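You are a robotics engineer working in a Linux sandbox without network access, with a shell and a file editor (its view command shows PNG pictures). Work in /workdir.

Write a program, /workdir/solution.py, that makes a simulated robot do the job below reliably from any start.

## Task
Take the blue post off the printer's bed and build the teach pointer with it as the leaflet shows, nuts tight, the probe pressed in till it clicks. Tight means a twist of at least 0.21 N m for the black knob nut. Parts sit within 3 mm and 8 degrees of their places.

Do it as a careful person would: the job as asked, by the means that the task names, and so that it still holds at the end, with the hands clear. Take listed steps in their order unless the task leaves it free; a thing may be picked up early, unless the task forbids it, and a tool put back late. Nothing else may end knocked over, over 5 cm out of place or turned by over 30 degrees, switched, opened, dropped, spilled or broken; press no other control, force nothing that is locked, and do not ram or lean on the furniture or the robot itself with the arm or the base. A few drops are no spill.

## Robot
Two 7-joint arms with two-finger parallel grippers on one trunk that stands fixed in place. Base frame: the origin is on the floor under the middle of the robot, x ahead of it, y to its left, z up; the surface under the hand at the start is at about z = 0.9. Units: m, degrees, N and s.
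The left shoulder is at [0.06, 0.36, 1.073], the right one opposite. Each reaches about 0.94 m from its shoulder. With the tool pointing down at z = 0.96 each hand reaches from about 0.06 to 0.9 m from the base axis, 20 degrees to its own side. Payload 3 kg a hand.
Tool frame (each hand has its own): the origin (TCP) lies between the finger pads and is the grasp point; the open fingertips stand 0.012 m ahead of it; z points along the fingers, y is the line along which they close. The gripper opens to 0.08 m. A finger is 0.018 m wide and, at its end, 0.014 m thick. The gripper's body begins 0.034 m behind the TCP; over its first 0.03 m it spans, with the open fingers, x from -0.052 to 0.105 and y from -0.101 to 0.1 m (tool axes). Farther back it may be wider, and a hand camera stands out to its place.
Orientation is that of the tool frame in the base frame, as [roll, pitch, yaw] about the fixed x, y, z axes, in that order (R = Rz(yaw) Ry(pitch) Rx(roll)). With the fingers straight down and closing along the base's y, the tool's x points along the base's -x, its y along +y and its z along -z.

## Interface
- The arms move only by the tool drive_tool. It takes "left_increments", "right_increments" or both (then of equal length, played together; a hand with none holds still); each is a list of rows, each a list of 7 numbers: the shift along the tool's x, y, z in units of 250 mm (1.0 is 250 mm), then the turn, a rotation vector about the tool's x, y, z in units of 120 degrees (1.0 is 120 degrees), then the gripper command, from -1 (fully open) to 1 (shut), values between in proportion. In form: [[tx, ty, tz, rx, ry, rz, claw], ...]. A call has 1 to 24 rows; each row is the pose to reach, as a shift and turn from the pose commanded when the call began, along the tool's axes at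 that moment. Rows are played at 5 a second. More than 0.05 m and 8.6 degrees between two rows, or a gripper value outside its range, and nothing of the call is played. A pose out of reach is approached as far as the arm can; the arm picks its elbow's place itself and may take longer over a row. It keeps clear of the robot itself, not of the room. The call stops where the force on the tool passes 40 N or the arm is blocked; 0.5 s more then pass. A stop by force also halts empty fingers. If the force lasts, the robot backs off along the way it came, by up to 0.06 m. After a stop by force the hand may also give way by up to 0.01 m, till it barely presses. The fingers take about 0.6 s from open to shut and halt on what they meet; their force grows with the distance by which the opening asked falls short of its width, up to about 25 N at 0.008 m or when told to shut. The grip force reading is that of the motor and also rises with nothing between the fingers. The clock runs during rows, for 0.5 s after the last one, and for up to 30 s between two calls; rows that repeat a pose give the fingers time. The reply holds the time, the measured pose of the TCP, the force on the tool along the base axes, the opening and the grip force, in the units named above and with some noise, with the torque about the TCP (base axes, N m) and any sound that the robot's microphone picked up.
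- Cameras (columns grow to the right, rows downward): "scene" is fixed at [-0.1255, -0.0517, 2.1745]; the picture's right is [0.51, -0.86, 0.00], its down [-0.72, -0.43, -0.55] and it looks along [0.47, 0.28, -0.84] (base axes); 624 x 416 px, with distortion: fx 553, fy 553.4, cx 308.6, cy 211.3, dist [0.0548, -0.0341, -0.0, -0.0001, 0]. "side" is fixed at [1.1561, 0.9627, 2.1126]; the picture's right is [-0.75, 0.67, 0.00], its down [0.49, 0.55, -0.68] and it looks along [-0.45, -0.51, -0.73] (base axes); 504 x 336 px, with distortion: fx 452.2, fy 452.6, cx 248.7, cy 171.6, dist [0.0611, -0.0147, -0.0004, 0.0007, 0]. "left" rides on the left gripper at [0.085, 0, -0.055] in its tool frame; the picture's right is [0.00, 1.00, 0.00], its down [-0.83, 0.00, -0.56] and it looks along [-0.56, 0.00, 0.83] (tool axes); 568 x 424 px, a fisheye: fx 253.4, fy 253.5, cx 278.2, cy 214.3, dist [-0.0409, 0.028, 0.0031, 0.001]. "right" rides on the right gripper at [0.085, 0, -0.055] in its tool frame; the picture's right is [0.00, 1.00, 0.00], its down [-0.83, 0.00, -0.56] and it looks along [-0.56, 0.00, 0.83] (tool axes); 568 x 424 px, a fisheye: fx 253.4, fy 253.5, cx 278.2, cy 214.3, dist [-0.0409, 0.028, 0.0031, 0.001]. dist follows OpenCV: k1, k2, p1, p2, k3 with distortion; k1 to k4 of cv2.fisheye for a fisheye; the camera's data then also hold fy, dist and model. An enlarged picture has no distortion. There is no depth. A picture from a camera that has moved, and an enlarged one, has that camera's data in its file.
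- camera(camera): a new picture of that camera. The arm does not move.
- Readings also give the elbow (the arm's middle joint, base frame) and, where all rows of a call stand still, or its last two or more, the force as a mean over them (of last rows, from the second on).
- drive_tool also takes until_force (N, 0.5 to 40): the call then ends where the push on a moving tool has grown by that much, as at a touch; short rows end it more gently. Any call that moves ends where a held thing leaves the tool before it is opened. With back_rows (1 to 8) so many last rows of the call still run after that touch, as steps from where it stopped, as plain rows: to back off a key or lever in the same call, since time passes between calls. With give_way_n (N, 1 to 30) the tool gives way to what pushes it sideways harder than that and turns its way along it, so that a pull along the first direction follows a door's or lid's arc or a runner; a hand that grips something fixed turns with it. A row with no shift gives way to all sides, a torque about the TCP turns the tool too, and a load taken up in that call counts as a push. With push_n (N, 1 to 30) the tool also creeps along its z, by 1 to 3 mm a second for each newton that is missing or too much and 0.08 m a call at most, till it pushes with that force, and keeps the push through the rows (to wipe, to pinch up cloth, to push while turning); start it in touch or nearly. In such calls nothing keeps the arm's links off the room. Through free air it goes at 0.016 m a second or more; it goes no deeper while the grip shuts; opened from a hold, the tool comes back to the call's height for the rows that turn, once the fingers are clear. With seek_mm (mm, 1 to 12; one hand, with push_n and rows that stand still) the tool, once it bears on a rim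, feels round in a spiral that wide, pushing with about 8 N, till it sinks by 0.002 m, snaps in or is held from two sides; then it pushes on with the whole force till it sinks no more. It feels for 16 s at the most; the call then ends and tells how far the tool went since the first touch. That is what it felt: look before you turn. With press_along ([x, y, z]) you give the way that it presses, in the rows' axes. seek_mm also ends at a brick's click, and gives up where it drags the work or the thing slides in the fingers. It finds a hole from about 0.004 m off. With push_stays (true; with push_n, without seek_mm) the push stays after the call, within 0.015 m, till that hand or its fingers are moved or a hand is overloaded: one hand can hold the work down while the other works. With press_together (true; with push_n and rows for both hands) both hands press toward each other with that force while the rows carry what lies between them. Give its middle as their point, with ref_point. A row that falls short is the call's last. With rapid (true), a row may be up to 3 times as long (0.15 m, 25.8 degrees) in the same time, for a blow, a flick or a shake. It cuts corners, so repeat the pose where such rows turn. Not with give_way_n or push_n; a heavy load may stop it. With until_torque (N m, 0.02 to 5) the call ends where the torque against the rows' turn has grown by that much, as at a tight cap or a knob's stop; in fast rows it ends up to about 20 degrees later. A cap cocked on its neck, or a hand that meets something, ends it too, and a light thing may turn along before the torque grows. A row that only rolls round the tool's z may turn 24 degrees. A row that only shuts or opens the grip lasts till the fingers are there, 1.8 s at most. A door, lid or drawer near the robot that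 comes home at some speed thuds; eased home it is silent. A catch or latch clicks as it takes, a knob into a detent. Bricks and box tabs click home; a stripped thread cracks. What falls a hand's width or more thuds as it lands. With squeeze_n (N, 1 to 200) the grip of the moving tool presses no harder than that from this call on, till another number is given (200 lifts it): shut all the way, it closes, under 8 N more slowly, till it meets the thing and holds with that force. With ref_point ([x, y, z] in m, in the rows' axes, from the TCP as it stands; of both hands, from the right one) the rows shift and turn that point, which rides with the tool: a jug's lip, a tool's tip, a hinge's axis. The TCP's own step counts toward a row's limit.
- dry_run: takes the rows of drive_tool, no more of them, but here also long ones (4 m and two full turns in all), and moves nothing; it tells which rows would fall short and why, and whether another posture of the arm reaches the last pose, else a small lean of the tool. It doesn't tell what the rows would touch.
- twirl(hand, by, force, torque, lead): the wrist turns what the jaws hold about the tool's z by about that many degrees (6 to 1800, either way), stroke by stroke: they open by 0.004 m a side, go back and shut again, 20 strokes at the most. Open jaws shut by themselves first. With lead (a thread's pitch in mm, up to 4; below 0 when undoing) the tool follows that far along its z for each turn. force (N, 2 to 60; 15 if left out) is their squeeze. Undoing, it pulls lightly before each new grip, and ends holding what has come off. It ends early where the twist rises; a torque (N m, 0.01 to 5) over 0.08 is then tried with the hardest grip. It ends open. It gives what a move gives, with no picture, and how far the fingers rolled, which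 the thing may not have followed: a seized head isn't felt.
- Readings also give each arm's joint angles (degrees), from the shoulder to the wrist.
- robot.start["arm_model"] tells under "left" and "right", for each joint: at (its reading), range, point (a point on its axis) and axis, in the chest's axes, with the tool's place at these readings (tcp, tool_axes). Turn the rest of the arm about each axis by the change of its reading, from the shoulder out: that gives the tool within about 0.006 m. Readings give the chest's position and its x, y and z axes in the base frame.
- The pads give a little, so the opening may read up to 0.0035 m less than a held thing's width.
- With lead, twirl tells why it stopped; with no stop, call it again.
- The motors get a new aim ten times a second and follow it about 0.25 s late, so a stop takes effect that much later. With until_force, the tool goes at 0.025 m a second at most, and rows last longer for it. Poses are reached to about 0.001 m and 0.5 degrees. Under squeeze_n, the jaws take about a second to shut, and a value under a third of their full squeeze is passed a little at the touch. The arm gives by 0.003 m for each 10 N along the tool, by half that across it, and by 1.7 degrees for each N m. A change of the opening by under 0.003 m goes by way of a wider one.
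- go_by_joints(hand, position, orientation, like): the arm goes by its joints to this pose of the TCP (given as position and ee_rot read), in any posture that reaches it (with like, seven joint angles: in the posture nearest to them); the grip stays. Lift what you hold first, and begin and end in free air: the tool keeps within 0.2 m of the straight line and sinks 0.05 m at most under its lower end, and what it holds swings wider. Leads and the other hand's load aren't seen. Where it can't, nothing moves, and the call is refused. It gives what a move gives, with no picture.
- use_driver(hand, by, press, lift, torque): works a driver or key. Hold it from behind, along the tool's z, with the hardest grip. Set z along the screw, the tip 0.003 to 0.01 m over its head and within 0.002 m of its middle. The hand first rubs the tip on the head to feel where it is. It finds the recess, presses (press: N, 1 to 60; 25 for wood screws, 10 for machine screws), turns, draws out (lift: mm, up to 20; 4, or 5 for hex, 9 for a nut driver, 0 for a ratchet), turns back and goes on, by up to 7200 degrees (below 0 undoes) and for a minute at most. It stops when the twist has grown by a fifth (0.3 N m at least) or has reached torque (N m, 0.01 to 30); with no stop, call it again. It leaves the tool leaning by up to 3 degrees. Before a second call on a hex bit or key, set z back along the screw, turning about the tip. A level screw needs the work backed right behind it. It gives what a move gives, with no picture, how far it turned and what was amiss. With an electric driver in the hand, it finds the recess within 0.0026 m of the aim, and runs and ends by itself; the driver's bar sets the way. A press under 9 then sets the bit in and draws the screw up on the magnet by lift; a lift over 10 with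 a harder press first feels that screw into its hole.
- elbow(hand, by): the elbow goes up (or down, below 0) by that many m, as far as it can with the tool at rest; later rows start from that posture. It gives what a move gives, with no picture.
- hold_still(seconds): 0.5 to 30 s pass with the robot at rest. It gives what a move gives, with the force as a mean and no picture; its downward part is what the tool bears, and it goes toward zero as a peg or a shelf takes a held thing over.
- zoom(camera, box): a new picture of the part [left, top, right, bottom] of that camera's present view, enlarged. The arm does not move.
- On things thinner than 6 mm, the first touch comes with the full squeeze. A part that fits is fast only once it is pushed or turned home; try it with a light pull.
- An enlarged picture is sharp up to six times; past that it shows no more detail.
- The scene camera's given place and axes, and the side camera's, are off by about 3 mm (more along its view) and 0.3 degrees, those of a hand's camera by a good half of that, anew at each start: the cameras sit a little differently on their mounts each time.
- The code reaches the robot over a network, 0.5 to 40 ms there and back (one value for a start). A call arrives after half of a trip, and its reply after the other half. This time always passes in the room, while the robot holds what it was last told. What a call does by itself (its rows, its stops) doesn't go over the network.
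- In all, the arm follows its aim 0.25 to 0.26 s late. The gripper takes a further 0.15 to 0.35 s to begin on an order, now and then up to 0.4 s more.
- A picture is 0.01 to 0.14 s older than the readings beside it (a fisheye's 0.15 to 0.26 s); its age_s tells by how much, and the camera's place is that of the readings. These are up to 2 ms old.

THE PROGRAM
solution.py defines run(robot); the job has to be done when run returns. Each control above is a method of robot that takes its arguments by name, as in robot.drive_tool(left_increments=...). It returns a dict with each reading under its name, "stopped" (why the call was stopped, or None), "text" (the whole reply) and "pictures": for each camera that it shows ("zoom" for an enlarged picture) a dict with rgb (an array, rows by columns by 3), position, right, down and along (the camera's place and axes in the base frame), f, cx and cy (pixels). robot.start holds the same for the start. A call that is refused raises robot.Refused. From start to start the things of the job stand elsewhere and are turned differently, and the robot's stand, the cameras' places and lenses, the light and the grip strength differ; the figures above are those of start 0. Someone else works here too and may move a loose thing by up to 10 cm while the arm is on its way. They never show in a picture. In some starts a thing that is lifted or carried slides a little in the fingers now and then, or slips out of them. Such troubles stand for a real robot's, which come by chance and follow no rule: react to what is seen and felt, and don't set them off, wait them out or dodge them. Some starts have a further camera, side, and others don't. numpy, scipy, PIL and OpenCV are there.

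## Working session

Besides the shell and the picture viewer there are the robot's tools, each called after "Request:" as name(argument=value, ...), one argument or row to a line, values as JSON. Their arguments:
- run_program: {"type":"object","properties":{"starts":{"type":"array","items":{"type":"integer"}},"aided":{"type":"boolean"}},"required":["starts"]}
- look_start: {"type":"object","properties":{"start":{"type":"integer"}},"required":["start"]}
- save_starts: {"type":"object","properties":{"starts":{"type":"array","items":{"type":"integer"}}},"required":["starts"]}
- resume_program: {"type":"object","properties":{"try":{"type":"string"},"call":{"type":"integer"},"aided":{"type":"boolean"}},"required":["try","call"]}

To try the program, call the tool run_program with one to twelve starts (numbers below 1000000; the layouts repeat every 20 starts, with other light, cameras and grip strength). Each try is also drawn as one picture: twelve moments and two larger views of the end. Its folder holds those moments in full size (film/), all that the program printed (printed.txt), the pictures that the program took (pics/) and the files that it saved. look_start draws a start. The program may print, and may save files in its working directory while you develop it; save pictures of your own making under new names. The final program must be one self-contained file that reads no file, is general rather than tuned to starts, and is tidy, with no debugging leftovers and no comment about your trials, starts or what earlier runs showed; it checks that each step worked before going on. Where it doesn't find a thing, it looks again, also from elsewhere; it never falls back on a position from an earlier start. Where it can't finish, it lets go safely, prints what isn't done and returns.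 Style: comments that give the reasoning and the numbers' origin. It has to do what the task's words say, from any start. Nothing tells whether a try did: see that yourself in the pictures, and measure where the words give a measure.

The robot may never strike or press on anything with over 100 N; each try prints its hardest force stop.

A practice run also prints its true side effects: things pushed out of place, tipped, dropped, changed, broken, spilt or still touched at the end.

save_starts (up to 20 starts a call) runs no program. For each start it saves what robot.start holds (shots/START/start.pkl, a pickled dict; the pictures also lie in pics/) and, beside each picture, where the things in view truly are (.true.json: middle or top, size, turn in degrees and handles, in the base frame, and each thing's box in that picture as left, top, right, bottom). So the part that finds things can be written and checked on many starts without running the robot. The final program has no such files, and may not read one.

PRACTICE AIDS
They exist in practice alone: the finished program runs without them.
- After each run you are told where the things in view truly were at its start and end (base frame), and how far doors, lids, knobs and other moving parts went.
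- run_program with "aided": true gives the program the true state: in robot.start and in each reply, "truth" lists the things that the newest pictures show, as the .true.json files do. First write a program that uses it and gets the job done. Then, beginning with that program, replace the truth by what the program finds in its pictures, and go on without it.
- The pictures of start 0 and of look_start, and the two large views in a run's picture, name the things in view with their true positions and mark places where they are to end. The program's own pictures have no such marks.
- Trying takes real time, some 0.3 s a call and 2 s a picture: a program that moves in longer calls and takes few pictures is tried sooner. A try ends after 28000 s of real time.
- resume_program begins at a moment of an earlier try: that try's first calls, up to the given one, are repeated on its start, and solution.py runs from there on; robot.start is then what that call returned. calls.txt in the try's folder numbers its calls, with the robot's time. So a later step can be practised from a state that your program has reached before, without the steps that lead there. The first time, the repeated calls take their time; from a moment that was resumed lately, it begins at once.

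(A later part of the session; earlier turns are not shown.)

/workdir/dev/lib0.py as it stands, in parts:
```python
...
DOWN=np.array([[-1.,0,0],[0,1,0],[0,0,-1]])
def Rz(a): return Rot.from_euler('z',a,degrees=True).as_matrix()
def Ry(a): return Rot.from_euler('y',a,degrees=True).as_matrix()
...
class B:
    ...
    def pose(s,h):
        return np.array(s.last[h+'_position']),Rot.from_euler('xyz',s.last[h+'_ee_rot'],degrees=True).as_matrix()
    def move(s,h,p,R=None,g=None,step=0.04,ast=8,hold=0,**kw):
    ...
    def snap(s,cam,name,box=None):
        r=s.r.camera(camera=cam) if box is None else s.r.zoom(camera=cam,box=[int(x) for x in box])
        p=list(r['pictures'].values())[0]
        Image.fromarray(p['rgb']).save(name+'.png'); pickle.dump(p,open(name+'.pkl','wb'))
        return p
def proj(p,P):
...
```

```bash
cd /workdir; cat > dev/mont.py <<'EOF'
import sys
from PIL import Image, ImageDraw
def mont(files,out,cols=2,size=None,label=True):
    ims=[Image.open(f).convert('RGB') if isinstance(f,str) else f for f in files]
    if size: ims=[i.resize((size,int(size*i.height/i.width)),Image.LANCZOS) for i in ims]
    w=max(i.width for i in ims);h=max(i.height for i in ims)
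    W=Image.new('RGB',(w*cols,h*((len(ims)+cols-1)//cols)))
    for k,i in enumerate(ims):
        W.paste(i,((k%cols)*w,(k//cols)*h))
        if label and isinstance(files[k],str): ImageDraw.Draw(W).text(((k%cols)*w+3,(k//cols)*h+3),'/'.join(files[k].split('/')[-2:]),fill=(255,255,0))
    W.save(out)
if __name__=='__main__':
    mont(sys.argv[4:],sys.argv[1],int(sys.argv[2]),int(sys.argv[3]) or None)
EOF
cd runs/002_start4; python3 ../../dev/mont.py /tmp/a.png 2 0 leaf0.png leaf1.png leaf2.png leaf3.png;  python3 ../../dev/mont.py /tmp/b.png 2 0 fix.png yoke.png ad.png cap.png
```

```text
(no output)
```

View /tmp/a.png

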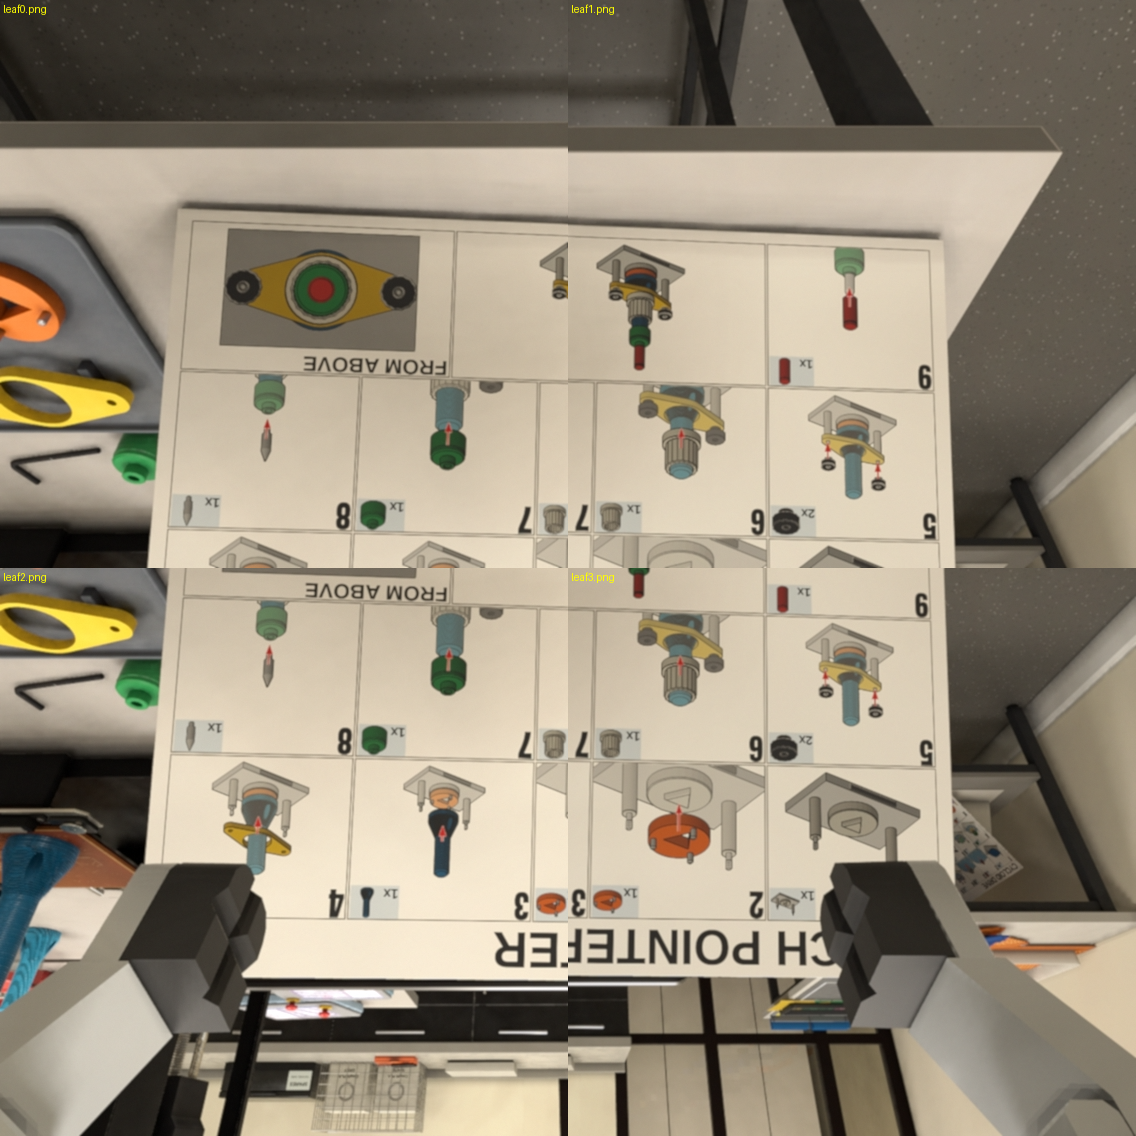

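View /tmp/b.png

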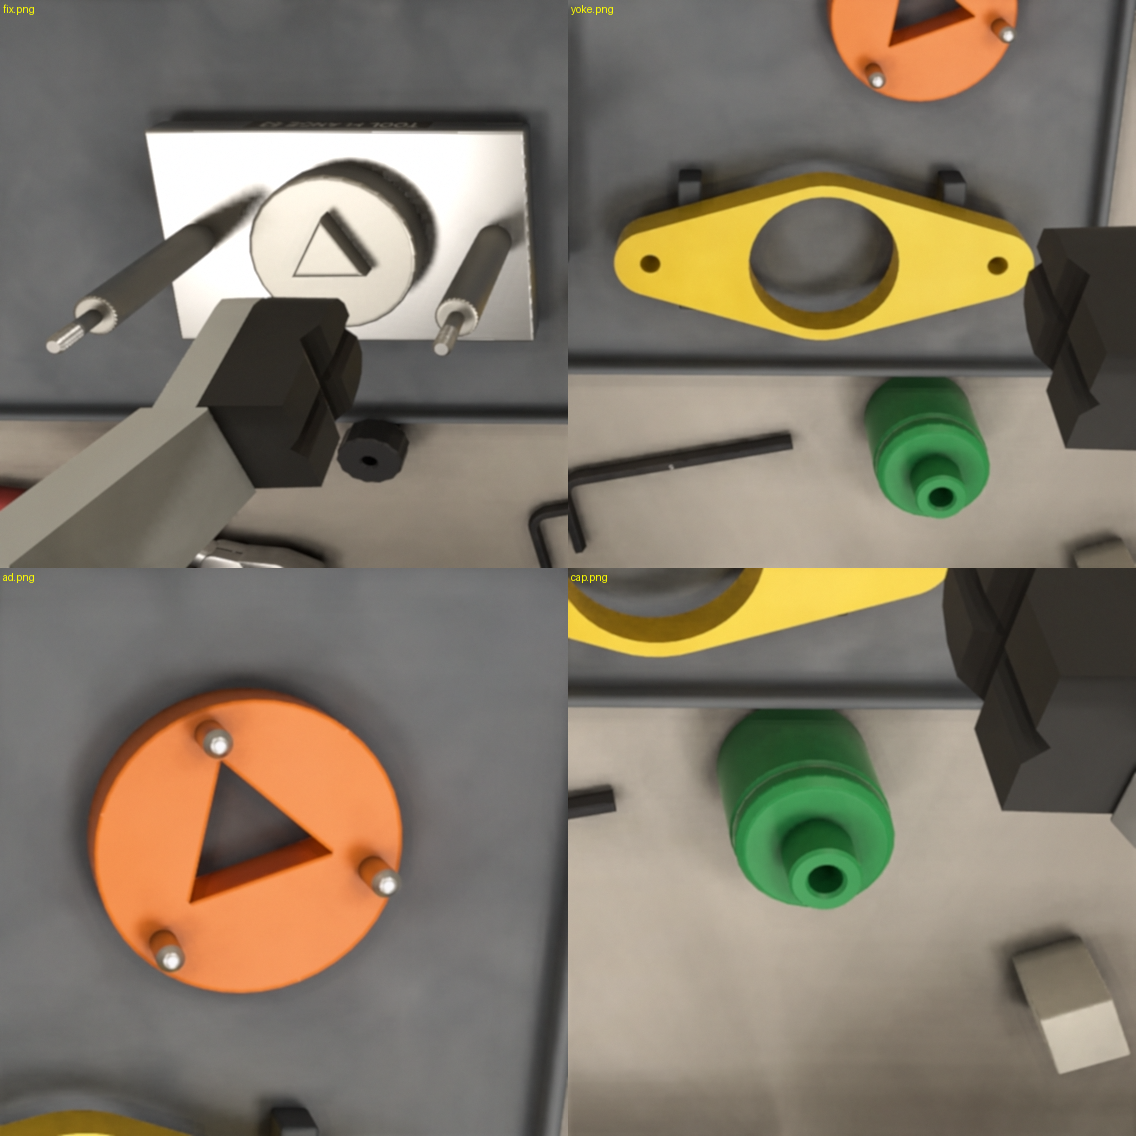

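```bash
cd /workdir; cat dev/lib0.py > solution.py; cat >> solution.py <<'EOF'
def zz(b,h,n,P,w):
    p=b.snap(h,n+'_full')
    c=proj(p,P)[0]
    return b.snap(h,n,[c[0]-w,c[1]-w,c[0]+w,c[1]+w])
def run(robot):
    b=B(robot)
    b.move('left',[0.36,0.45,1.35],DOWN)
    r=b.move('left',[0.33,0.56,1.22],Ry(-20)@DOWN,hold=2)
    p=b.snap('left','leaf')
    for i,(x,y) in enumerate([(0.68,1.1),(0.56,1.1),(0.44,1.1),(0.68,1.02),(0.56,1.02),(0.44,1.02),(0.68,0.945),(0.56,0.945),(0.44,.945)]):
        c=proj(p,[0.45+(y-.9)*.35,x,y])[0]
        b.snap('left',f'leaf{i}',[c[0]-50,c[1]-50,c[0]+50,c[1]+50])
    b.move('left',[0.36,0.45,1.35],DOWN)
    b.move('right',[0.55,-0.2,1.08],Ry(20)@DOWN,hold=2)
    for n,P in dict(collar=[0.614,-0.286,0.93],guard=[0.661,-0.086,0.923],nut=[0.535,-0.142,0.913],probe=[0.58,-0.175,0.93]).items():
        zz(b,'right',n,P,45)
    b.move('right',[0.58,-0.286,1.06],Ry(30)@DOWN,hold=2)
    zz(b,'right','collar2',[0.614,-0.286,0.93],55)
    b.move('right',[0.52,-0.2,1.05],Ry(-10)@DOWN,hold=2)
    for n,P in dict(collar3=[0.614,-0.286,0.93],guard3=[0.661,-0.086,0.923],nut3=[0.535,-0.142,0.913],probe3=[0.58,-0.175,0.93]).items():
        zz(b,'right',n,P,45)
    b.move('right',[0.5,-0.3,1.25],DOWN)
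    b.move('left',[0.5,0.1,1.25],DOWN)
    b.move('left',[0.65,0.067,1.15],Ry(-35)@DOWN,hold=2)
    zz(b,'left','post1',[0.848, 0.067, 1.058],90)
    zz(b,'left','post1a',[0.848, 0.067, 1.0],45)
    zz(b,'left','post1b',[0.848, 0.067, 1.11],45)
    b.move('left',[0.74,0.067,1.2],Ry(-25)@DOWN,hold=2)
    zz(b,'left','post2',[0.848, 0.067, 1.058],90)
    print(b.last['truth'])
EOF
```

```text
(no output)
```

Request:
run_program(
  starts=[4],
)

```text
start 4: the program crashed; ended at 27 s after 46 calls; force stops 0; side effects: none; picture: runs/003_start4/film.png
truly, at the start (base frame, m): blue printed part middle [0.848, 0.067, 1.058], turned 113.0 degrees; pin adapter middle [0.5, 0.22, 0.915], turned -70.0 degrees; clamp yoke middle [0.585, 0.19, 0.919], turned -90.0 degrees; grip collar middle [0.614, -0.286, 0.926], turned 23.0 degrees; nose cap middle [0.665, 0.231, 0.919], turned -56.0 degrees; tip guard middle [0.661, -0.086, 0.923], turned -178.0 degrees; black knob nut middle [0.535, -0.142, 0.913], turned 68.0 degrees; black knob nut middle [0.649, 0.03, 0.911], turned 139.0 degrees; steel probe middle [0.58, -0.175, 0.93], turned -90.0 degrees; print key middle [0.795, -0.212, 1.061], slid to -0.0 (shut 0.0, open 0.003); stop key middle [0.796, -0.249, 1.061], slid to -0.0 (shut 0.0, open 0.003); pointer leaflet middle [0.539, 0.561, 1.033], turned -93.0 degrees; heat key middle [0.795, -0.212, 1.03], slid to -0.0 (shut 0.0, open 0.003); printed gear middle [0.7, 0.4, 0.908], turned -90.0 degrees; feed key middle [0.796, -0.249, 1.03], slid to -0.0 (shut 0.0, open 0.003); printed test cube middle [0.735, 0.31, 0.91], turned 21.0 degrees
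truly, at the end (base frame, m): blue printed part middle [0.848, 0.067, 1.058], turned 113.0 degrees; pin adapter middle [0.5, 0.22, 0.915], turned -70.0 degrees; clamp yoke middle [0.585, 0.19, 0.919], turned -90.0 degrees; grip collar middle [0.614, -0.286, 0.926], turned 23.0 degrees; nose cap middle [0.665, 0.231, 0.919], turned -56.0 degrees; tip guard middle [0.661, -0.086, 0.923], turned -178.0 degrees; black knob nut middle [0.535, -0.142, 0.913], turned 68.0 degrees; black knob nut middle [0.649, 0.03, 0.911], turned 139.0 degrees; steel probe middle [0.58, -0.175, 0.93], turned -90.0 degrees; head cable chain middle [0.899, 0.104, 1.22], slid to 0.0 (shut 0.0, open 0.055); printer gantry middle [0.948, 0.026, 1.219], slid to 0.0 (shut 0.0, open 0.168); print bed middle [0.885, 0.03, 0.98], slid to 0.17 (shut 0.0, open 0.17); print head middle [0.993, -0.018, 1.224], slid to 0.0 (shut 0.0, open 0.11); hex key middle [0.7, 0.14, 0.902], turned -78.0 degrees; print key middle [0.795, -0.212, 1.061], slid to -0.0 (shut 0.0, open 0.003); heat key middle [0.795, -0.212, 1.03], slid to -0.0 (shut 0.0, open 0.003)
truly, parts that move: print key slides from 0 (shut) to 3 (open) mm: -0 at the start, -0 to -0 on the way, -0 at the end; stop key slides from 0 (shut) to 3 (open) mm: -0 at the start, -0 to -0 on the way, -0 at the end; heat key slides from 0 (shut) to 3 (open) mm: -0 at the start, -0 to -0 on the way, -0 at the end; feed key slides from 0 (shut) to 3 (open) mm: -0 at the start, -0 to -0 on the way, -0 at the end; bed key slides from 0 (shut) to 3 (open) mm: -0 at the start, -0 to -0 on the way, -0 at the end; home key slides from 0 (shut) to 3 (open) mm: -0 at the start, -0 to -0 on the way, -0 at the end; printer power switch turns from -14 (shut) to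 14 (open) degrees: 14 at the start, 14 to 14 on the way, 14 at the end; head cable chain slides from 0 (shut) to 55 (open) mm: 0 at the start, 0 to 0 on the way, 0 at the end
left [0.36 0.45 1.35] -> [0.3603, 0.451, 1.3463] [-179.9, 0.1, 179.9] [0.3, -0.4, -0.5] 0.0799 None [-4.8, -37.5, -6.9, 112.1, -4.2, 105.0, -11.4]
left [0.33 0.56 1.22] -> [0.3302, 0.5568, 1.2217] [179.9, 19.9, 180.0] [-0.7, -1.1, -0.9] 0.0799 None [-9.6, -56.4, -21.9, 144.6, -10.4, 71.3, -23.4]
left [0.36 0.45 1.35] -> [0.3566, 0.4541, 1.3506] [179.9, 0.0, -179.9] [0.0, -0.5, -1.1] 0.0799 None [-5.4, -37.5, -6.7, 111.4, -4.3, 105.8, -11.9]
right [ 0.55 -0.2   1.08] -> [0.5525, -0.2046, 1.0801] [-180.0, -19.9, -179.9] [0.8, -0.2, -0.2] 0.08 None [12.2, 6.1, 3.4, 107.1, 4.9, 86.2, 14.4]
right [ 0.58  -0.286  1.06 ] -> [0.5781, -0.2821, 1.0615] [-180.0, -29.9, 179.8] [0.2, 0.4, -0.2] 0.08 None [7.2, 15.4, -0.2, 97.1, 3.7, 97.2, 6.7]
right [ 0.52 -0.2   1.05] -> [0.5192, -0.2011, 1.0497] [179.9, 9.9, -179.7] [0.4, -0.4, -0.1] 0.08 None [13.1, -13.5, 6.6, 139.6, -2.3, 44.5, 20.9]
right [ 0.5  -0.3   1.25] -> [0.499, -0.2948, 1.2493] [-179.8, 0.1, 179.8] [0.4, -0.3, -0.2] 0.08 None [9.5, -20.4, -0.8, 114.0, -0.5, 86.3, 9.0]
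left [0.5  0.1  1.25] -> [0.5035, 0.1001, 1.2525] [180.0, -0.1, -179.9] [0.5, 0.7, 0.3] 0.0799 None [3.4, -8.8, 24.5, 100.9, 3.7, 87.1, 27.6]
left [0.65  0.067 1.15 ] -> [0.6484, 0.0642, 1.1504] [179.9, 35.4, 179.6] [0.0, -0.7, -0.7] 0.0799 None [2.5, 3.5, 26.6, 113.4, -31.3, 35.5, 49.6]
left [0.74  0.067 1.2  ] -> [0.7411, 0.0663, 1.1991] [179.8, 24.8, -179.7] [0.3, -0.6, -0.1] 0.0799 None [5.0, 22.7, 26.3, 78.4, -24.7, 60.5, 36.4]
Traceback (most recent call last):
  File "solution.py", line 75, in run
    print(b.last['truth'])
          ~~~~~~^^^^^^^^^
KeyError: 'truth'
```

```bash
cd /workdir/runs/003_start4; python3 -c "
import sys; sys.path.insert(0,'/workdir/dev')
from mont import *
mont([Image.open(f'leaf{i}.png').rotate(180) for i in range(9)],'/tmp/a.png',3,450)
"; python3 ../../dev/mont.py /tmp/b.png 3 420 collar.png collar2.png collar3.png guard.png guard3.png nut.png nut3.png probe.png probe3.png; python3 ../../dev/mont.py /tmp/c.png 3 480 post1_full.png post1.png post1a.png post1b.png post2.png post2_full.png
```

```text
(no output)
```

View /tmp/a.png

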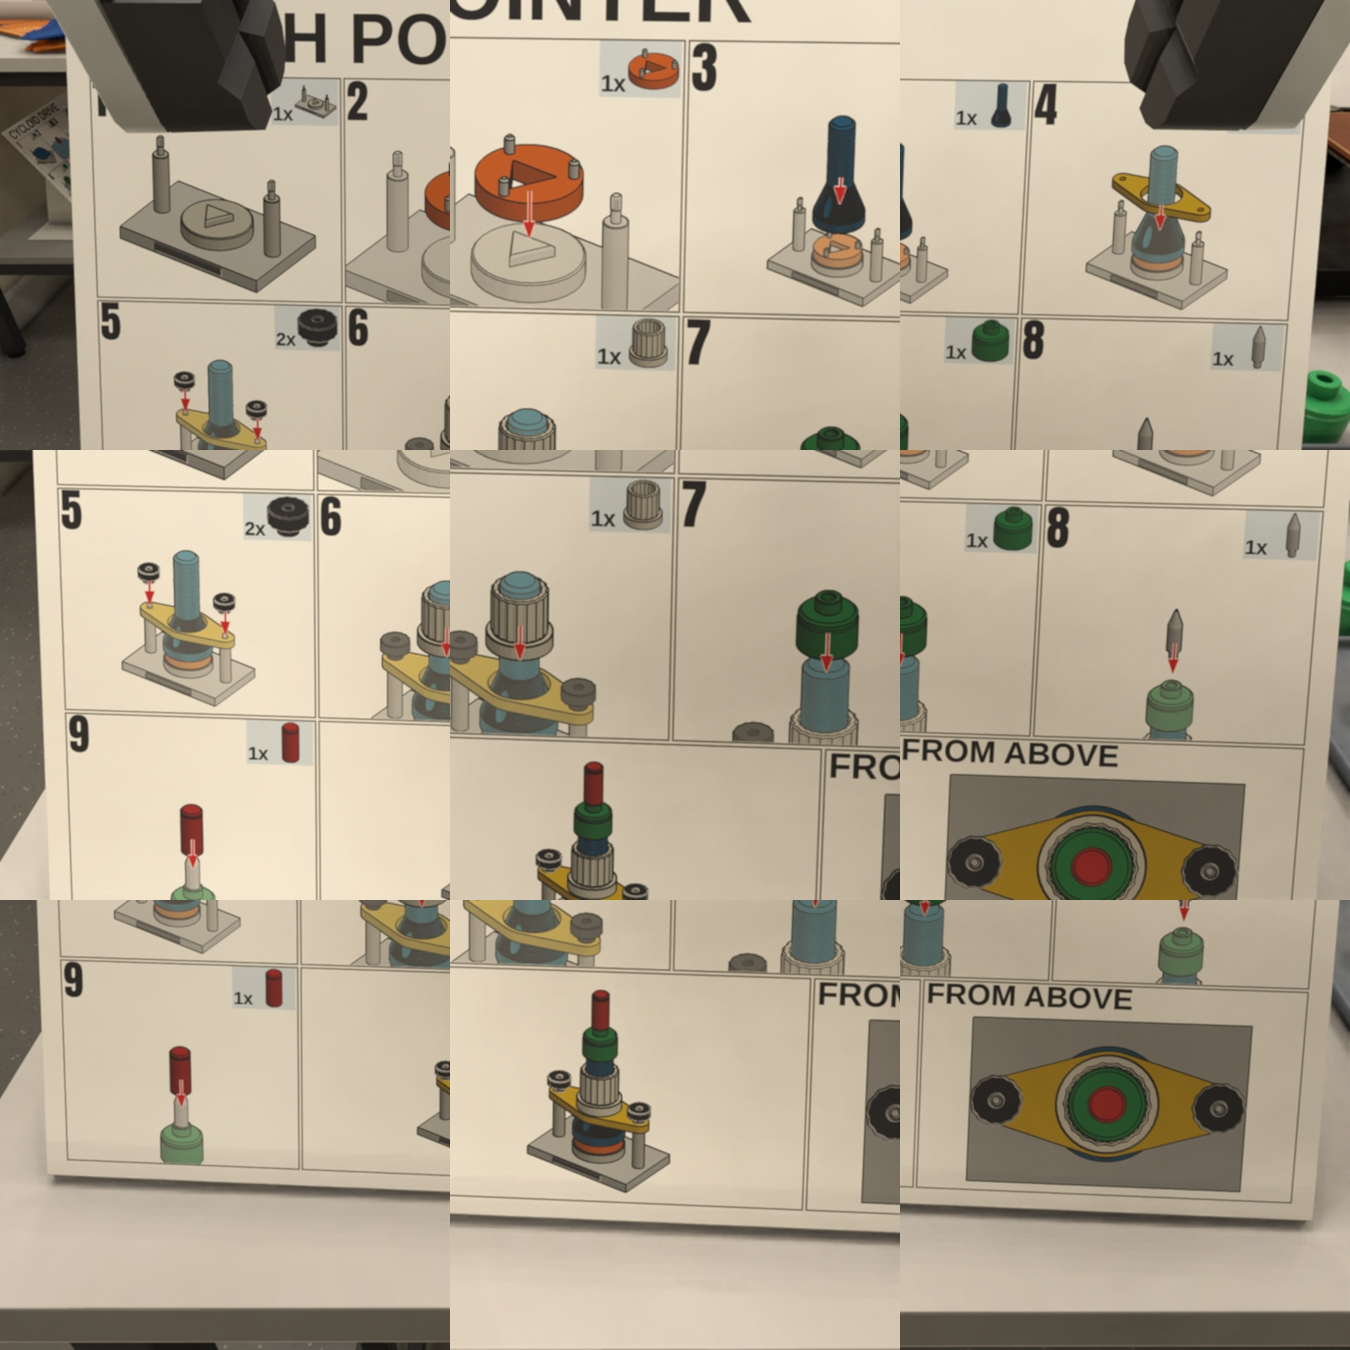

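View /tmp/b.png

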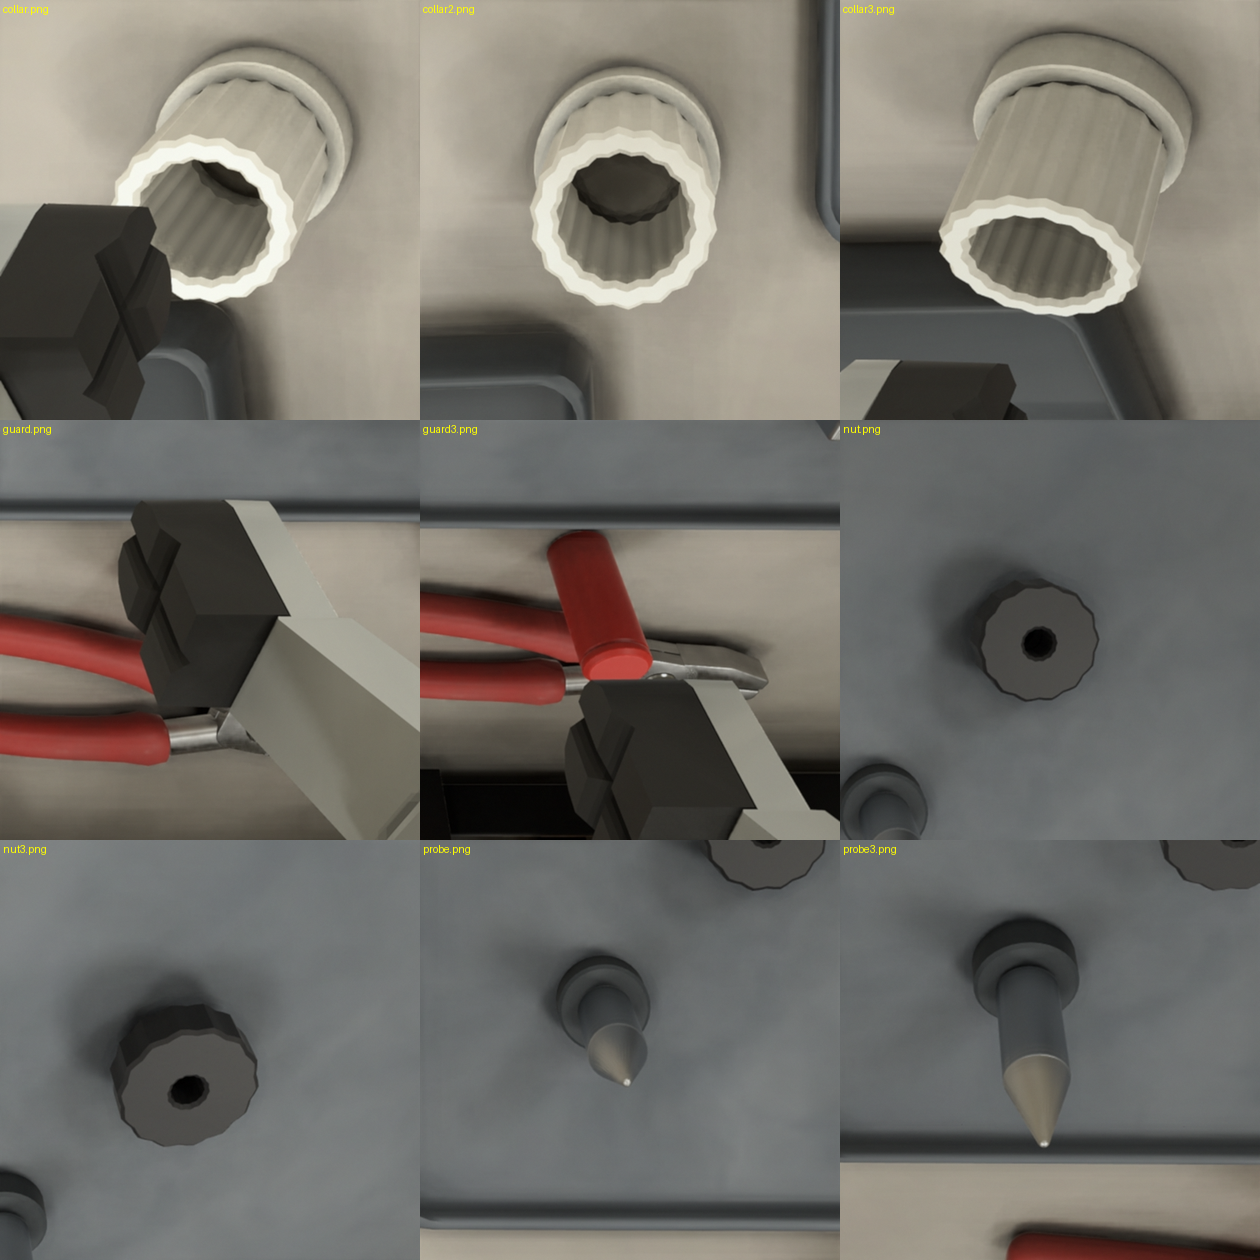

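View /tmp/c.png

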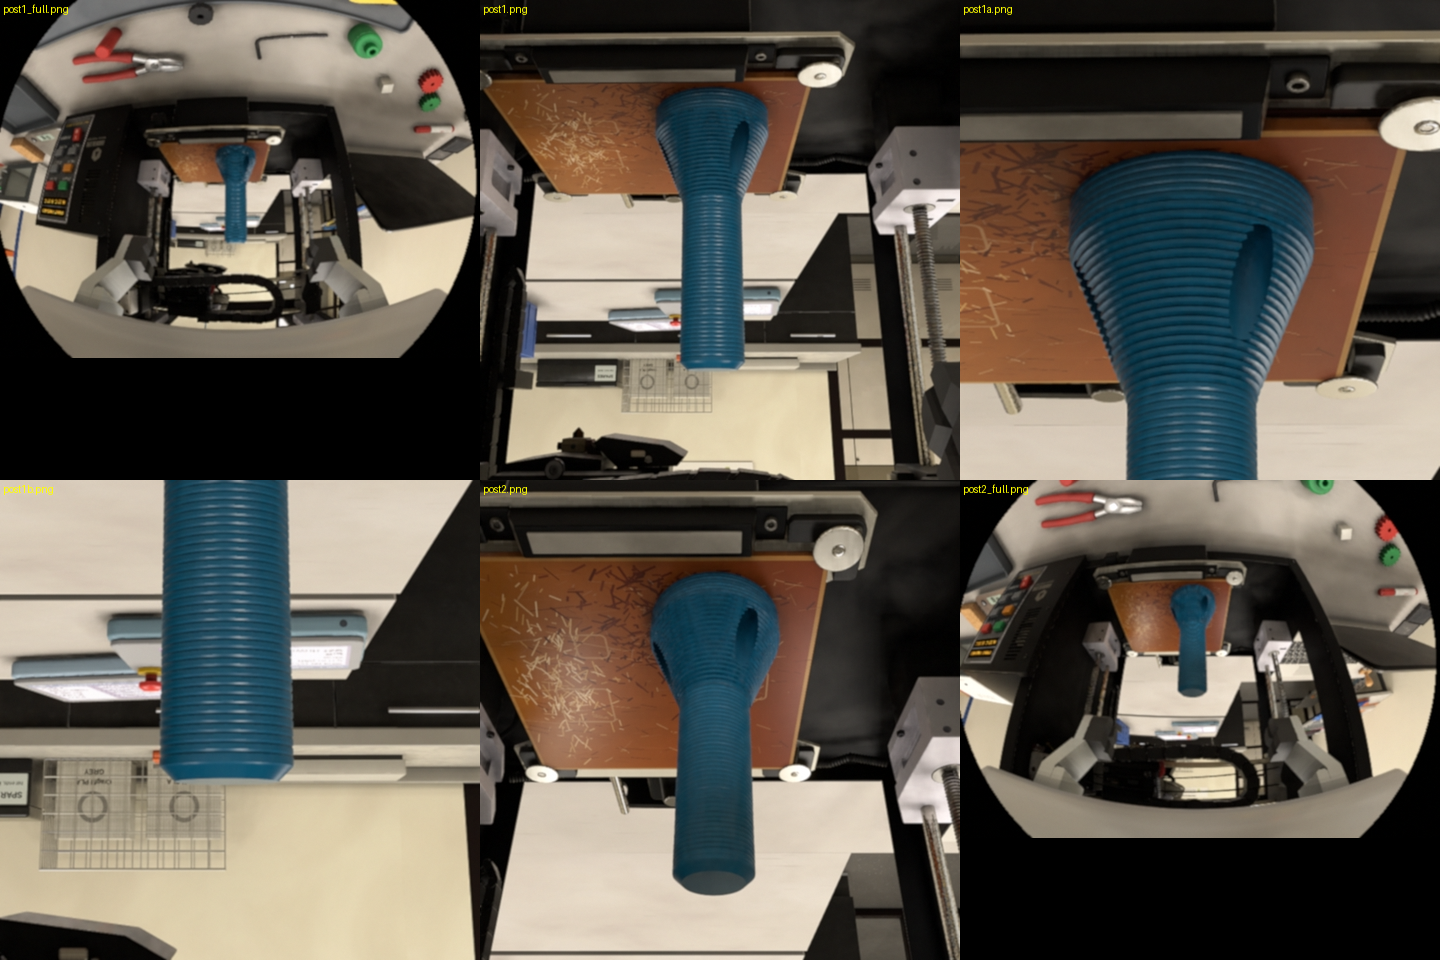

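```bash
cd /workdir; python3 -c "
import pickle,numpy as np
from scipy.spatial.transform import Rotation as Rot
np.set_printoptions(precision=4,suppress=True,linewidth=200)
for s in range(8):
    d=pickle.load(open(f'shots/{s}/start.pkl','rb'))
    for h in ('left','right'):
        p=d['pictures'][h];R=Rot.from_euler('xyz',d[h+'_ee_rot'],degrees=True).as_matrix()
        print(s,h,R.T@(p['position']-d[h+'_position']),R.T@p['right'],R.T@p['along'],p['f'],p['cx'],p['cy'],p['dist'])
for n in ['collar','probe3','post1b']:
    p=pickle.load(open(f'runs/003_start4/{n}.pkl','rb'));print({k:v for k,v in p.items() if k!='rgb'})
    p=pickle.load(open(f'runs/003_start4/{n}_full.pkl','rb'));print({k:v for k,v in p.items() if k!='rgb'})
"
```

```text
0 left [ 0.085   0.0011 -0.054 ] [-0.0015  1.     -0.0007] [-0.5624 -0.0002  0.8269] 253.4 278.2 214.3 [-0.0409  0.028   0.0031  0.001 ]
0 right [ 0.0851  0.0009 -0.0539] [-0.0017  1.     -0.0005] [-0.562  -0.0005  0.8271] 253.4 278.2 214.3 [-0.0409  0.028   0.0031  0.001 ]
1 left [ 0.0845  0.0011 -0.054 ] [-0.0002  1.      0.0011] [-0.5621 -0.0011  0.8271] 253.4 278.2 214.3 [-0.0409  0.028   0.0031  0.001 ]
1 right [ 0.0845  0.0002 -0.054 ] [-0.0002  1.      0.0015] [-0.562  -0.0013  0.8271] 253.4 278.2 214.3 [-0.0409  0.028   0.0031  0.001 ]
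2 left [ 0.0854  0.0004 -0.0544] [0.0013 1.     0.0019] [-0.5617 -0.0009  0.8274] 253.4 278.2 214.3 [-0.0409  0.028   0.0031  0.001 ]
2 right [ 0.085   0.0002 -0.0545] [0.0009 1.     0.0012] [-0.5612 -0.0006  0.8277] 253.4 278.2 214.3 [-0.0409  0.028   0.0031  0.001 ]
3 left [ 0.086   0.0007 -0.0539] [-0.0008  1.      0.001 ] [-0.5624 -0.0012  0.8269] 253.4 278.2 214.3 [-0.0409  0.028   0.0031  0.001 ]
3 right [ 0.0852  0.0006 -0.0539] [-0.0006  1.      0.0009] [-0.5618 -0.0012  0.8273] 253.4 278.2 214.3 [-0.0409  0.028   0.0031  0.001 ]
4 left [ 0.0845 -0.0004 -0.0544] [-0.0008  1.      0.0017] [-0.5627 -0.0018  0.8267] 253.4 278.2 214.3 [-0.0409  0.028   0.0031  0.001 ]
4 right [ 0.0849 -0.0002 -0.0544] [-0.0009  1.      0.0019] [-0.563  -0.0021  0.8265] 253.4 278.2 214.3 [-0.0409  0.028   0.0031  0.001 ]
5 left [ 0.086   0.0007 -0.0539] [-0.      1.     -0.0004] [-0.5629  0.0003  0.8265] 253.4 278.2 214.3 [-0.0409  0.028   0.0031  0.001 ]
5 right [ 0.0853  0.0004 -0.0537] [ 0.0002  1.     -0.0002] [-0.5632  0.0003  0.8263] 253.4 278.2 214.3 [-0.0409  0.028   0.0031  0.001 ]
6 left [ 0.0844  0.0013 -0.0541] [-0.0006  1.      0.0006] [-0.5626 -0.0008  0.8267] 253.4 278.2 214.3 [-0.0409  0.028   0.0031  0.001 ]
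6 right [ 0.0845 -0.     -0.054 ] [-0.0007  1.      0.0009] [-0.5625 -0.0011  0.8268] 253.4 278.2 214.3 [-0.0409  0.028   0.0031  0.001 ]
7 left [ 0.086  -0.0005 -0.054 ] [ 0.0009  1.     -0.0008] [-0.5614  0.0012  0.8276] 253.4 278.2 214.3 [-0.0409  0.028   0.0031  0.001 ]
7 right [ 0.0853 -0.0001 -0.0541] [ 0.0004  1.     -0.0008] [-0.5617  0.0009  0.8274] 253.4 278.2 214.3 [-0.0409  0.028   0.0031  0.001 ]
{'position': array([ 0.4911, -0.2051,  1.1601]), 'right': array([-0.0004,  1.    , -0.0012]), 'down': array([0.969 , 0.0007, 0.2472]), 'along': array([ 0.2472, -0.0012, -0.969 ]), 'f': 1292.0, 'cx': 733.4, 'cy': -62.5, 'age_s': 0.223}
{'position': array([ 0.4913, -0.2051,  1.16  ]), 'right': array([-0.0004,  1.    , -0.0012]), 'down': array([0.9691, 0.0007, 0.2471]), 'along': array([ 0.2471, -0.0011, -0.9691]), 'f': 253.4, 'cx': 278.2, 'cy': 214.3, 'fy': 253.5, 'dist': array([-0.0409,  0.028 ,  0.0031,  0.001 ]), 'model': 'fisheye', 'age_s': 0.211}
{'position': array([ 0.4263, -0.2018,  1.0886]), 'right': array([-0.0045,  1.    , -0.0003]), 'down': array([0.7176, 0.0033, 0.6964]), 'along': array([ 0.6965,  0.003 , -0.7176]), 'f': 1530.2, 'cx': 94.0, 'cy': 285.8, 'age_s': 0.222}
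{'position': array([ 0.4263, -0.2018,  1.0886]), 'right': array([-0.0045,  1.    , -0.0003]), 'down': array([0.7176, 0.0033, 0.6964]), 'along': array([ 0.6965,  0.003 , -0.7176]), 'f': 253.4, 'cx': 278.2, 'cy': 214.3, 'fy': 253.5, 'dist': array([-0.0409,  0.028 ,  0.0031,  0.001 ]), 'model': 'fisheye', 'age_s': 0.206}
{'position': array([0.5479, 0.0642, 1.1454]), 'right': array([ 0.0061,  1.    , -0.0009]), 'down': array([ 0.3485, -0.0013,  0.9373]), 'along': array([ 0.9373, -0.006 , -0.3485]), 'f': 1457.9, 'cx': 259.6, 'cy': -85.0, 'age_s': 0.246}
{'position': array([0.5479, 0.0643, 1.1454]), 'right': array([ 0.006 ,  1.    , -0.0009]), 'down': array([ 0.3485, -0.0013,  0.9373]), 'along': array([ 0.9373, -0.006 , -0.3486]), 'f': 253.4, 'cx': 278.2, 'cy': 214.3, 'fy': 253.5, 'dist': array([-0.0409,  0.028 ,  0.0031,  0.001 ]), 'model': 'fisheye', 'age_s': 0.23}
```

```bash
cd /workdir; cat >> dev/lib0.py <<'EOF'
MOUNT=np.array([0.085,0,-0.055])
def lookpose(T,d,yaw,elev,off=12):
    # camera at distance d from T, looking down by elev, heading yaw; T appears 'off' degrees above the picture's middle
    R=Rz(yaw)@Ry(-(90-34.2-(elev-off)))@DOWN
    v=Rz(yaw)@np.array([np.cos(np.radians(elev)),0,-np.sin(np.radians(elev))])
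    C=np.array(T)-d*v
    return C-R@MOUNT,R
def shot(b,h,n,T,rad):
    p,R=b.pose(h)
    cam=dict(b.r.start['pictures'][h]); C=p+R@MOUNT
    cam.update(position=C,right=R@[0,1,0],down=R@[-.827,0,-.562],along=R@[-.562,0,.827])
    c=proj(cam,T)[0]; w=max(40,253*rad/np.linalg.norm(np.array(T)-C))
    r=b.r.zoom(camera=h,box=[int(max(0,c[0]-w)),int(max(0,c[1]-w)),int(min(567,c[0]+w)),int(min(423,c[1]+w))])
    z=r['pictures']['zoom']; z.update(hand=h,tool_p=p,tool_R=R,opening=b.last[h+'_gripper_width'])
    Image.fromarray(z['rgb']).save(n+'.png'); pickle.dump(z,open(n+'.pkl','wb'))
    return r
def goto(b,h,p,R):
    b.move(h,p,R,hold=2); b.move(h,p,R,hold=3)
EOF
cat dev/lib0.py > solution.py; cat >> solution.py <<'EOF'
def run(robot):
    b=B(robot)
    b.move('right',[0.5,-0.4,1.25],DOWN)
    S=[0.55,0.03,0.95]
    b.move('left',[0.5,0.1,1.25],DOWN)
    for i,(d,yaw,el) in enumerate([(.24,0,88),(.24,0,60),(.24,0,35),(.24,-45,55),(.24,-90,60),(.24,-90,88),(.24,-135,75),(.24,45,60),(.24,90,70)]):
        goto(b,'left',*lookpose(S,d,yaw,el)); r=shot(b,'left',f'standL{i}',S,0.09)
        if i==1: print(r['truth'])
    for n,T,rad,d in [('adapter',[0.5,0.22,0.915],.04,.17),('yoke',[0.585,0.19,0.919],.08,.2),('cap',[0.665,0.231,0.919],.035,.17)]:
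        for i,(yaw,el) in enumerate([(0,88),(0,55),(-20,30),(-70,55)]):
            goto(b,'left',*lookpose(T,d+(.05 if el<40 else 0),yaw,el)); shot(b,'left',f'{n}{i}',T,rad)
    T=[0.848,0.067,1.058]
    b.move('left',[0.55,0.1,1.2],DOWN)
    for i,(d,yaw,el) in enumerate([(.26,0,50),(.26,0,20),(.28,-25,35),(.28,25,35)]):
        goto(b,'left',*lookpose(T,d,yaw,el)); shot(b,'left',f'post{i}',T,.08); shot(b,'left',f'postb{i}',[0.848,0.067,1.01],.04)
    b.move('left',[0.5,0.1,1.25],DOWN)
    b.move('left',[0.45,0.35,1.3],DOWN)
    for i,(d,yaw,el) in enumerate([(.24,0,88),(.24,0,50),(.24,45,55),(.24,90,60),(.24,135,80),(.24,-45,60)]):
        goto(b,'right',*lookpose(S,d,yaw,el)); r=shot(b,'right',f'standR{i}',S,0.09)
    for n,T,rad,d in [('guard',[0.661,-0.086,0.923],.035,.17),('nut',[0.535,-0.142,0.913],.025,.17),('probe',[0.58,-0.175,0.93],.035,.17),('collar',[0.614,-0.286,0.926],.045,.18)]:
        for i,(yaw,el) in enumerate([(0,88),(0,55),(10,25),(60,55)]):
            goto(b,'right',*lookpose(T,d+(.08 if el<40 else 0),yaw,el)); shot(b,'right',f'{n}{i}',T,rad)
EOF
```

```text
(no output)
```

Request:
run_program(
  starts=[4],
  aided=true,
)

```text
start 4: the program ran to its end; ended at 151 s after 151 calls; force stops 12, the hardest at 60 N; side effects: none; picture: runs/004_start4/film.png
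truly, at the start (base frame, m): blue printed part middle [0.848, 0.067, 1.058], turned 113.0 degrees; pin adapter middle [0.5, 0.22, 0.915], turned -70.0 degrees; clamp yoke middle [0.585, 0.19, 0.919], turned -90.0 degrees; grip collar middle [0.614, -0.286, 0.926], turned 23.0 degrees; nose cap middle [0.665, 0.231, 0.919], turned -56.0 degrees; tip guard middle [0.661, -0.086, 0.923], turned -178.0 degrees; black knob nut middle [0.535, -0.142, 0.913], turned 68.0 degrees; black knob nut middle [0.649, 0.03, 0.911], turned 139.0 degrees; steel probe middle [0.58, -0.175, 0.93], turned -90.0 degrees; print key middle [0.795, -0.212, 1.061], slid to -0.0 (shut 0.0, open 0.003); stop key middle [0.796, -0.249, 1.061], slid to -0.0 (shut 0.0, open 0.003); pointer leaflet middle [0.539, 0.561, 1.033], turned -93.0 degrees; heat key middle [0.795, -0.212, 1.03], slid to -0.0 (shut 0.0, open 0.003); printed gear middle [0.7, 0.4, 0.908], turned -90.0 degrees; feed key middle [0.796, -0.249, 1.03], slid to -0.0 (shut 0.0, open 0.003); printed test cube middle [0.735, 0.31, 0.91], turned 21.0 degrees
truly, at the end (base frame, m): blue printed part middle [0.848, 0.067, 1.058], turned 113.0 degrees; pin adapter middle [0.5, 0.22, 0.915], turned -70.0 degrees; clamp yoke middle [0.585, 0.19, 0.919], turned -90.0 degrees; grip collar middle [0.614, -0.286, 0.926], turned 23.0 degrees; nose cap middle [0.665, 0.231, 0.919], turned -56.0 degrees; tip guard middle [0.661, -0.086, 0.923], turned -178.0 degrees; black knob nut middle [0.535, -0.142, 0.913], turned 68.0 degrees; black knob nut middle [0.649, 0.03, 0.911], turned 139.0 degrees; steel probe middle [0.58, -0.175, 0.93], turned -90.0 degrees; feed key middle [0.796, -0.249, 1.03], slid to -0.0 (shut 0.0, open 0.003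); stop key middle [0.796, -0.249, 1.061], slid to -0.0 (shut 0.0, open 0.003); home key middle [0.796, -0.249, 0.999], slid to -0.0 (shut 0.0, open 0.003); heat key middle [0.795, -0.212, 1.03], slid to -0.0 (shut 0.0, open 0.003); print key middle [0.795, -0.212, 1.061], slid to -0.0 (shut 0.0, open 0.003); bed key middle [0.795, -0.212, 0.999], slid to -0.0 (shut 0.0, open 0.003); flange stand middle [0.55, 0.03, 0.946], turned -90.0 degrees
truly, parts that move: print key slides from 0 (shut) to 3 (open) mm: -0 at the start, -0 to -0 on the way, -0 at the end; stop key slides from 0 (shut) to 3 (open) mm: -0 at the start, -0 to -0 on the way, -0 at the end; heat key slides from 0 (shut) to 3 (open) mm: -0 at the start, -0 to -0 on the way, -0 at the end; feed key slides from 0 (shut) to 3 (open) mm: -0 at the start, -0 to -0 on the way, -0 at the end; head cable chain slides from 0 (shut) to 55 (open) mm: 0 at the start, 0 to 0 on the way, 0 at the end; print bed slides from 0 (shut) to 170 (open) mm: 170 at the start, 170 to 170 on the way, 170 at the end; bed key slides from 0 (shut) to 3 (open) mm: -0 at the start, -0 to -0 on the way, -0 at the end; printer power switch turns from -14 (shut) to 14 (open) degrees: 14 at the start, 14 to 14 on the way, 14 at the end
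.175   1.0189] -> [0.6341, -0.1735, 1.0188] [-180.0, -20.1, -180.0] [0.1, 0.0, -0.8] 0.08 None [-31.1, 41.2, 63.0, 89.2, -25.7, 89.5, 35.5]
right [ 0.6348 -0.175   1.0189] -> [0.6358, -0.1742, 1.0192] [-180.0, -20.1, -180.0] [0.1, -0.1, -0.6] 0.08 None [-30.9, 41.4, 62.8, 88.7, -25.9, 89.7, 35.4]
right [ 0.5776 -0.175   1.0345] -> [0.5773, -0.1756, 1.0347] [180.0, 12.7, 179.9] [0.2, -0.2, 0.2] 0.08 None [-77.2, 15.5, 99.6, 129.6, -29.1, 44.4, 40.8]
right [ 0.5776 -0.175   1.0345] -> [0.5788, -0.1749, 1.0346] [180.0, 12.7, -180.0] [0.2, -0.1, 0.4] 0.08 None [-76.4, 15.3, 98.9, 129.4, -28.8, 44.4, 40.5]
right [ 0.4551 -0.197   1.0531] -> [0.4528, -0.1965, 1.0525] [-179.9, 43.0, -170.0] [0.9, -0.1, 0.2] 0.08 None [-119.6, 40.2, 136.6, 161.1, -86.8, 28.7, 77.4]
right [ 0.4551 -0.197   1.0531] -> [0.4562, -0.1978, 1.0535] [-179.9, 43.0, -170.0] [-0.1, 0.0, -1.2] 0.08 None [-119.4, 39.9, 136.1, 160.7, -86.8, 28.5, 77.0]
right [ 0.5788 -0.1771  1.0345] -> [0.579, -0.1767, 1.0348] [179.7, 12.5, -120.0] [0.4, -0.6, 0.1] 0.08 None [-69.9, 42.2, 95.4, 125.8, -43.2, 55.3, -12.3]
right [ 0.5788 -0.1771  1.0345] -> [0.5784, -0.1774, 1.0346] [-179.8, 13.1, -120.0] [0.5, -0.6, 0.1] 0.08 None [-70.6, 42.2, 95.8, 126.5, -43.7, 54.4, -12.1]
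right [ 0.6685 -0.286   1.0249] -> [0.6688, -0.2847, 1.0238] [-179.8, -20.6, 179.9] [0.4, -0.3, 0.6] 0.08 None [-37.3, 42.7, 60.9, 83.9, -28.8, 94.2, 25.8]
right [ 0.6685 -0.286   1.0249] -> [0.6684, -0.2865, 1.0258] [179.9, -19.9, -180.0] [0.2, 0.0, -0.4] 0.08 None [-38.2, 42.1, 61.3, 84.8, -28.6, 93.3, 25.5]
right [ 0.6058 -0.286   1.0386] -> [0.6041, -0.2879, 1.0374] [180.0, 12.8, -179.9] [0.3, 0.3, 1.1] 0.08 None [-90.4, 17.8, 100.4, 130.1, -28.7, 43.5, 27.8]
right [ 0.6058 -0.286   1.0386] -> [0.6062, -0.2852, 1.0389] [180.0, 12.8, -179.9] [-0.6, 0.6, 0.2] 0.08 None [-89.5, 17.5, 99.8, 129.6, -28.3, 43.7, 27.7]
right [ 0.4802 -0.3096  1.0533] -> [0.4803, -0.3074, 1.0535] [-179.9, 42.7, -169.9] [-0.4, 0.3, -0.6] 0.08 None [-136.3, 40.3, 130.1, 162.0, -82.0, 16.3, 55.1]
right [ 0.4802 -0.3096  1.0533] -> [0.4805, -0.3099, 1.0534] [-179.9, 42.7, -169.9] [0.6, -0.4, -0.6] 0.08 None [-136.4, 40.5, 129.8, 162.0, -81.9, 16.3, 54.5]
right [ 0.6099 -0.2931  1.0386] -> [0.6103, -0.2943, 1.0394] [179.8, 13.0, -120.1] [0.4, -0.1, 0.1] 0.08 None [-80.9, 45.4, 95.2, 123.5, -42.8, 58.7, -25.3]
right [ 0.6099 -0.2931  1.0386] -> [0.6105, -0.2936, 1.0386] [179.9, 13.0, -120.1] [-0.2, 0.1, 1.3] 0.08 None [-80.7, 45.3, 95.0, 123.5, -42.8, 58.5, -25.1]
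```

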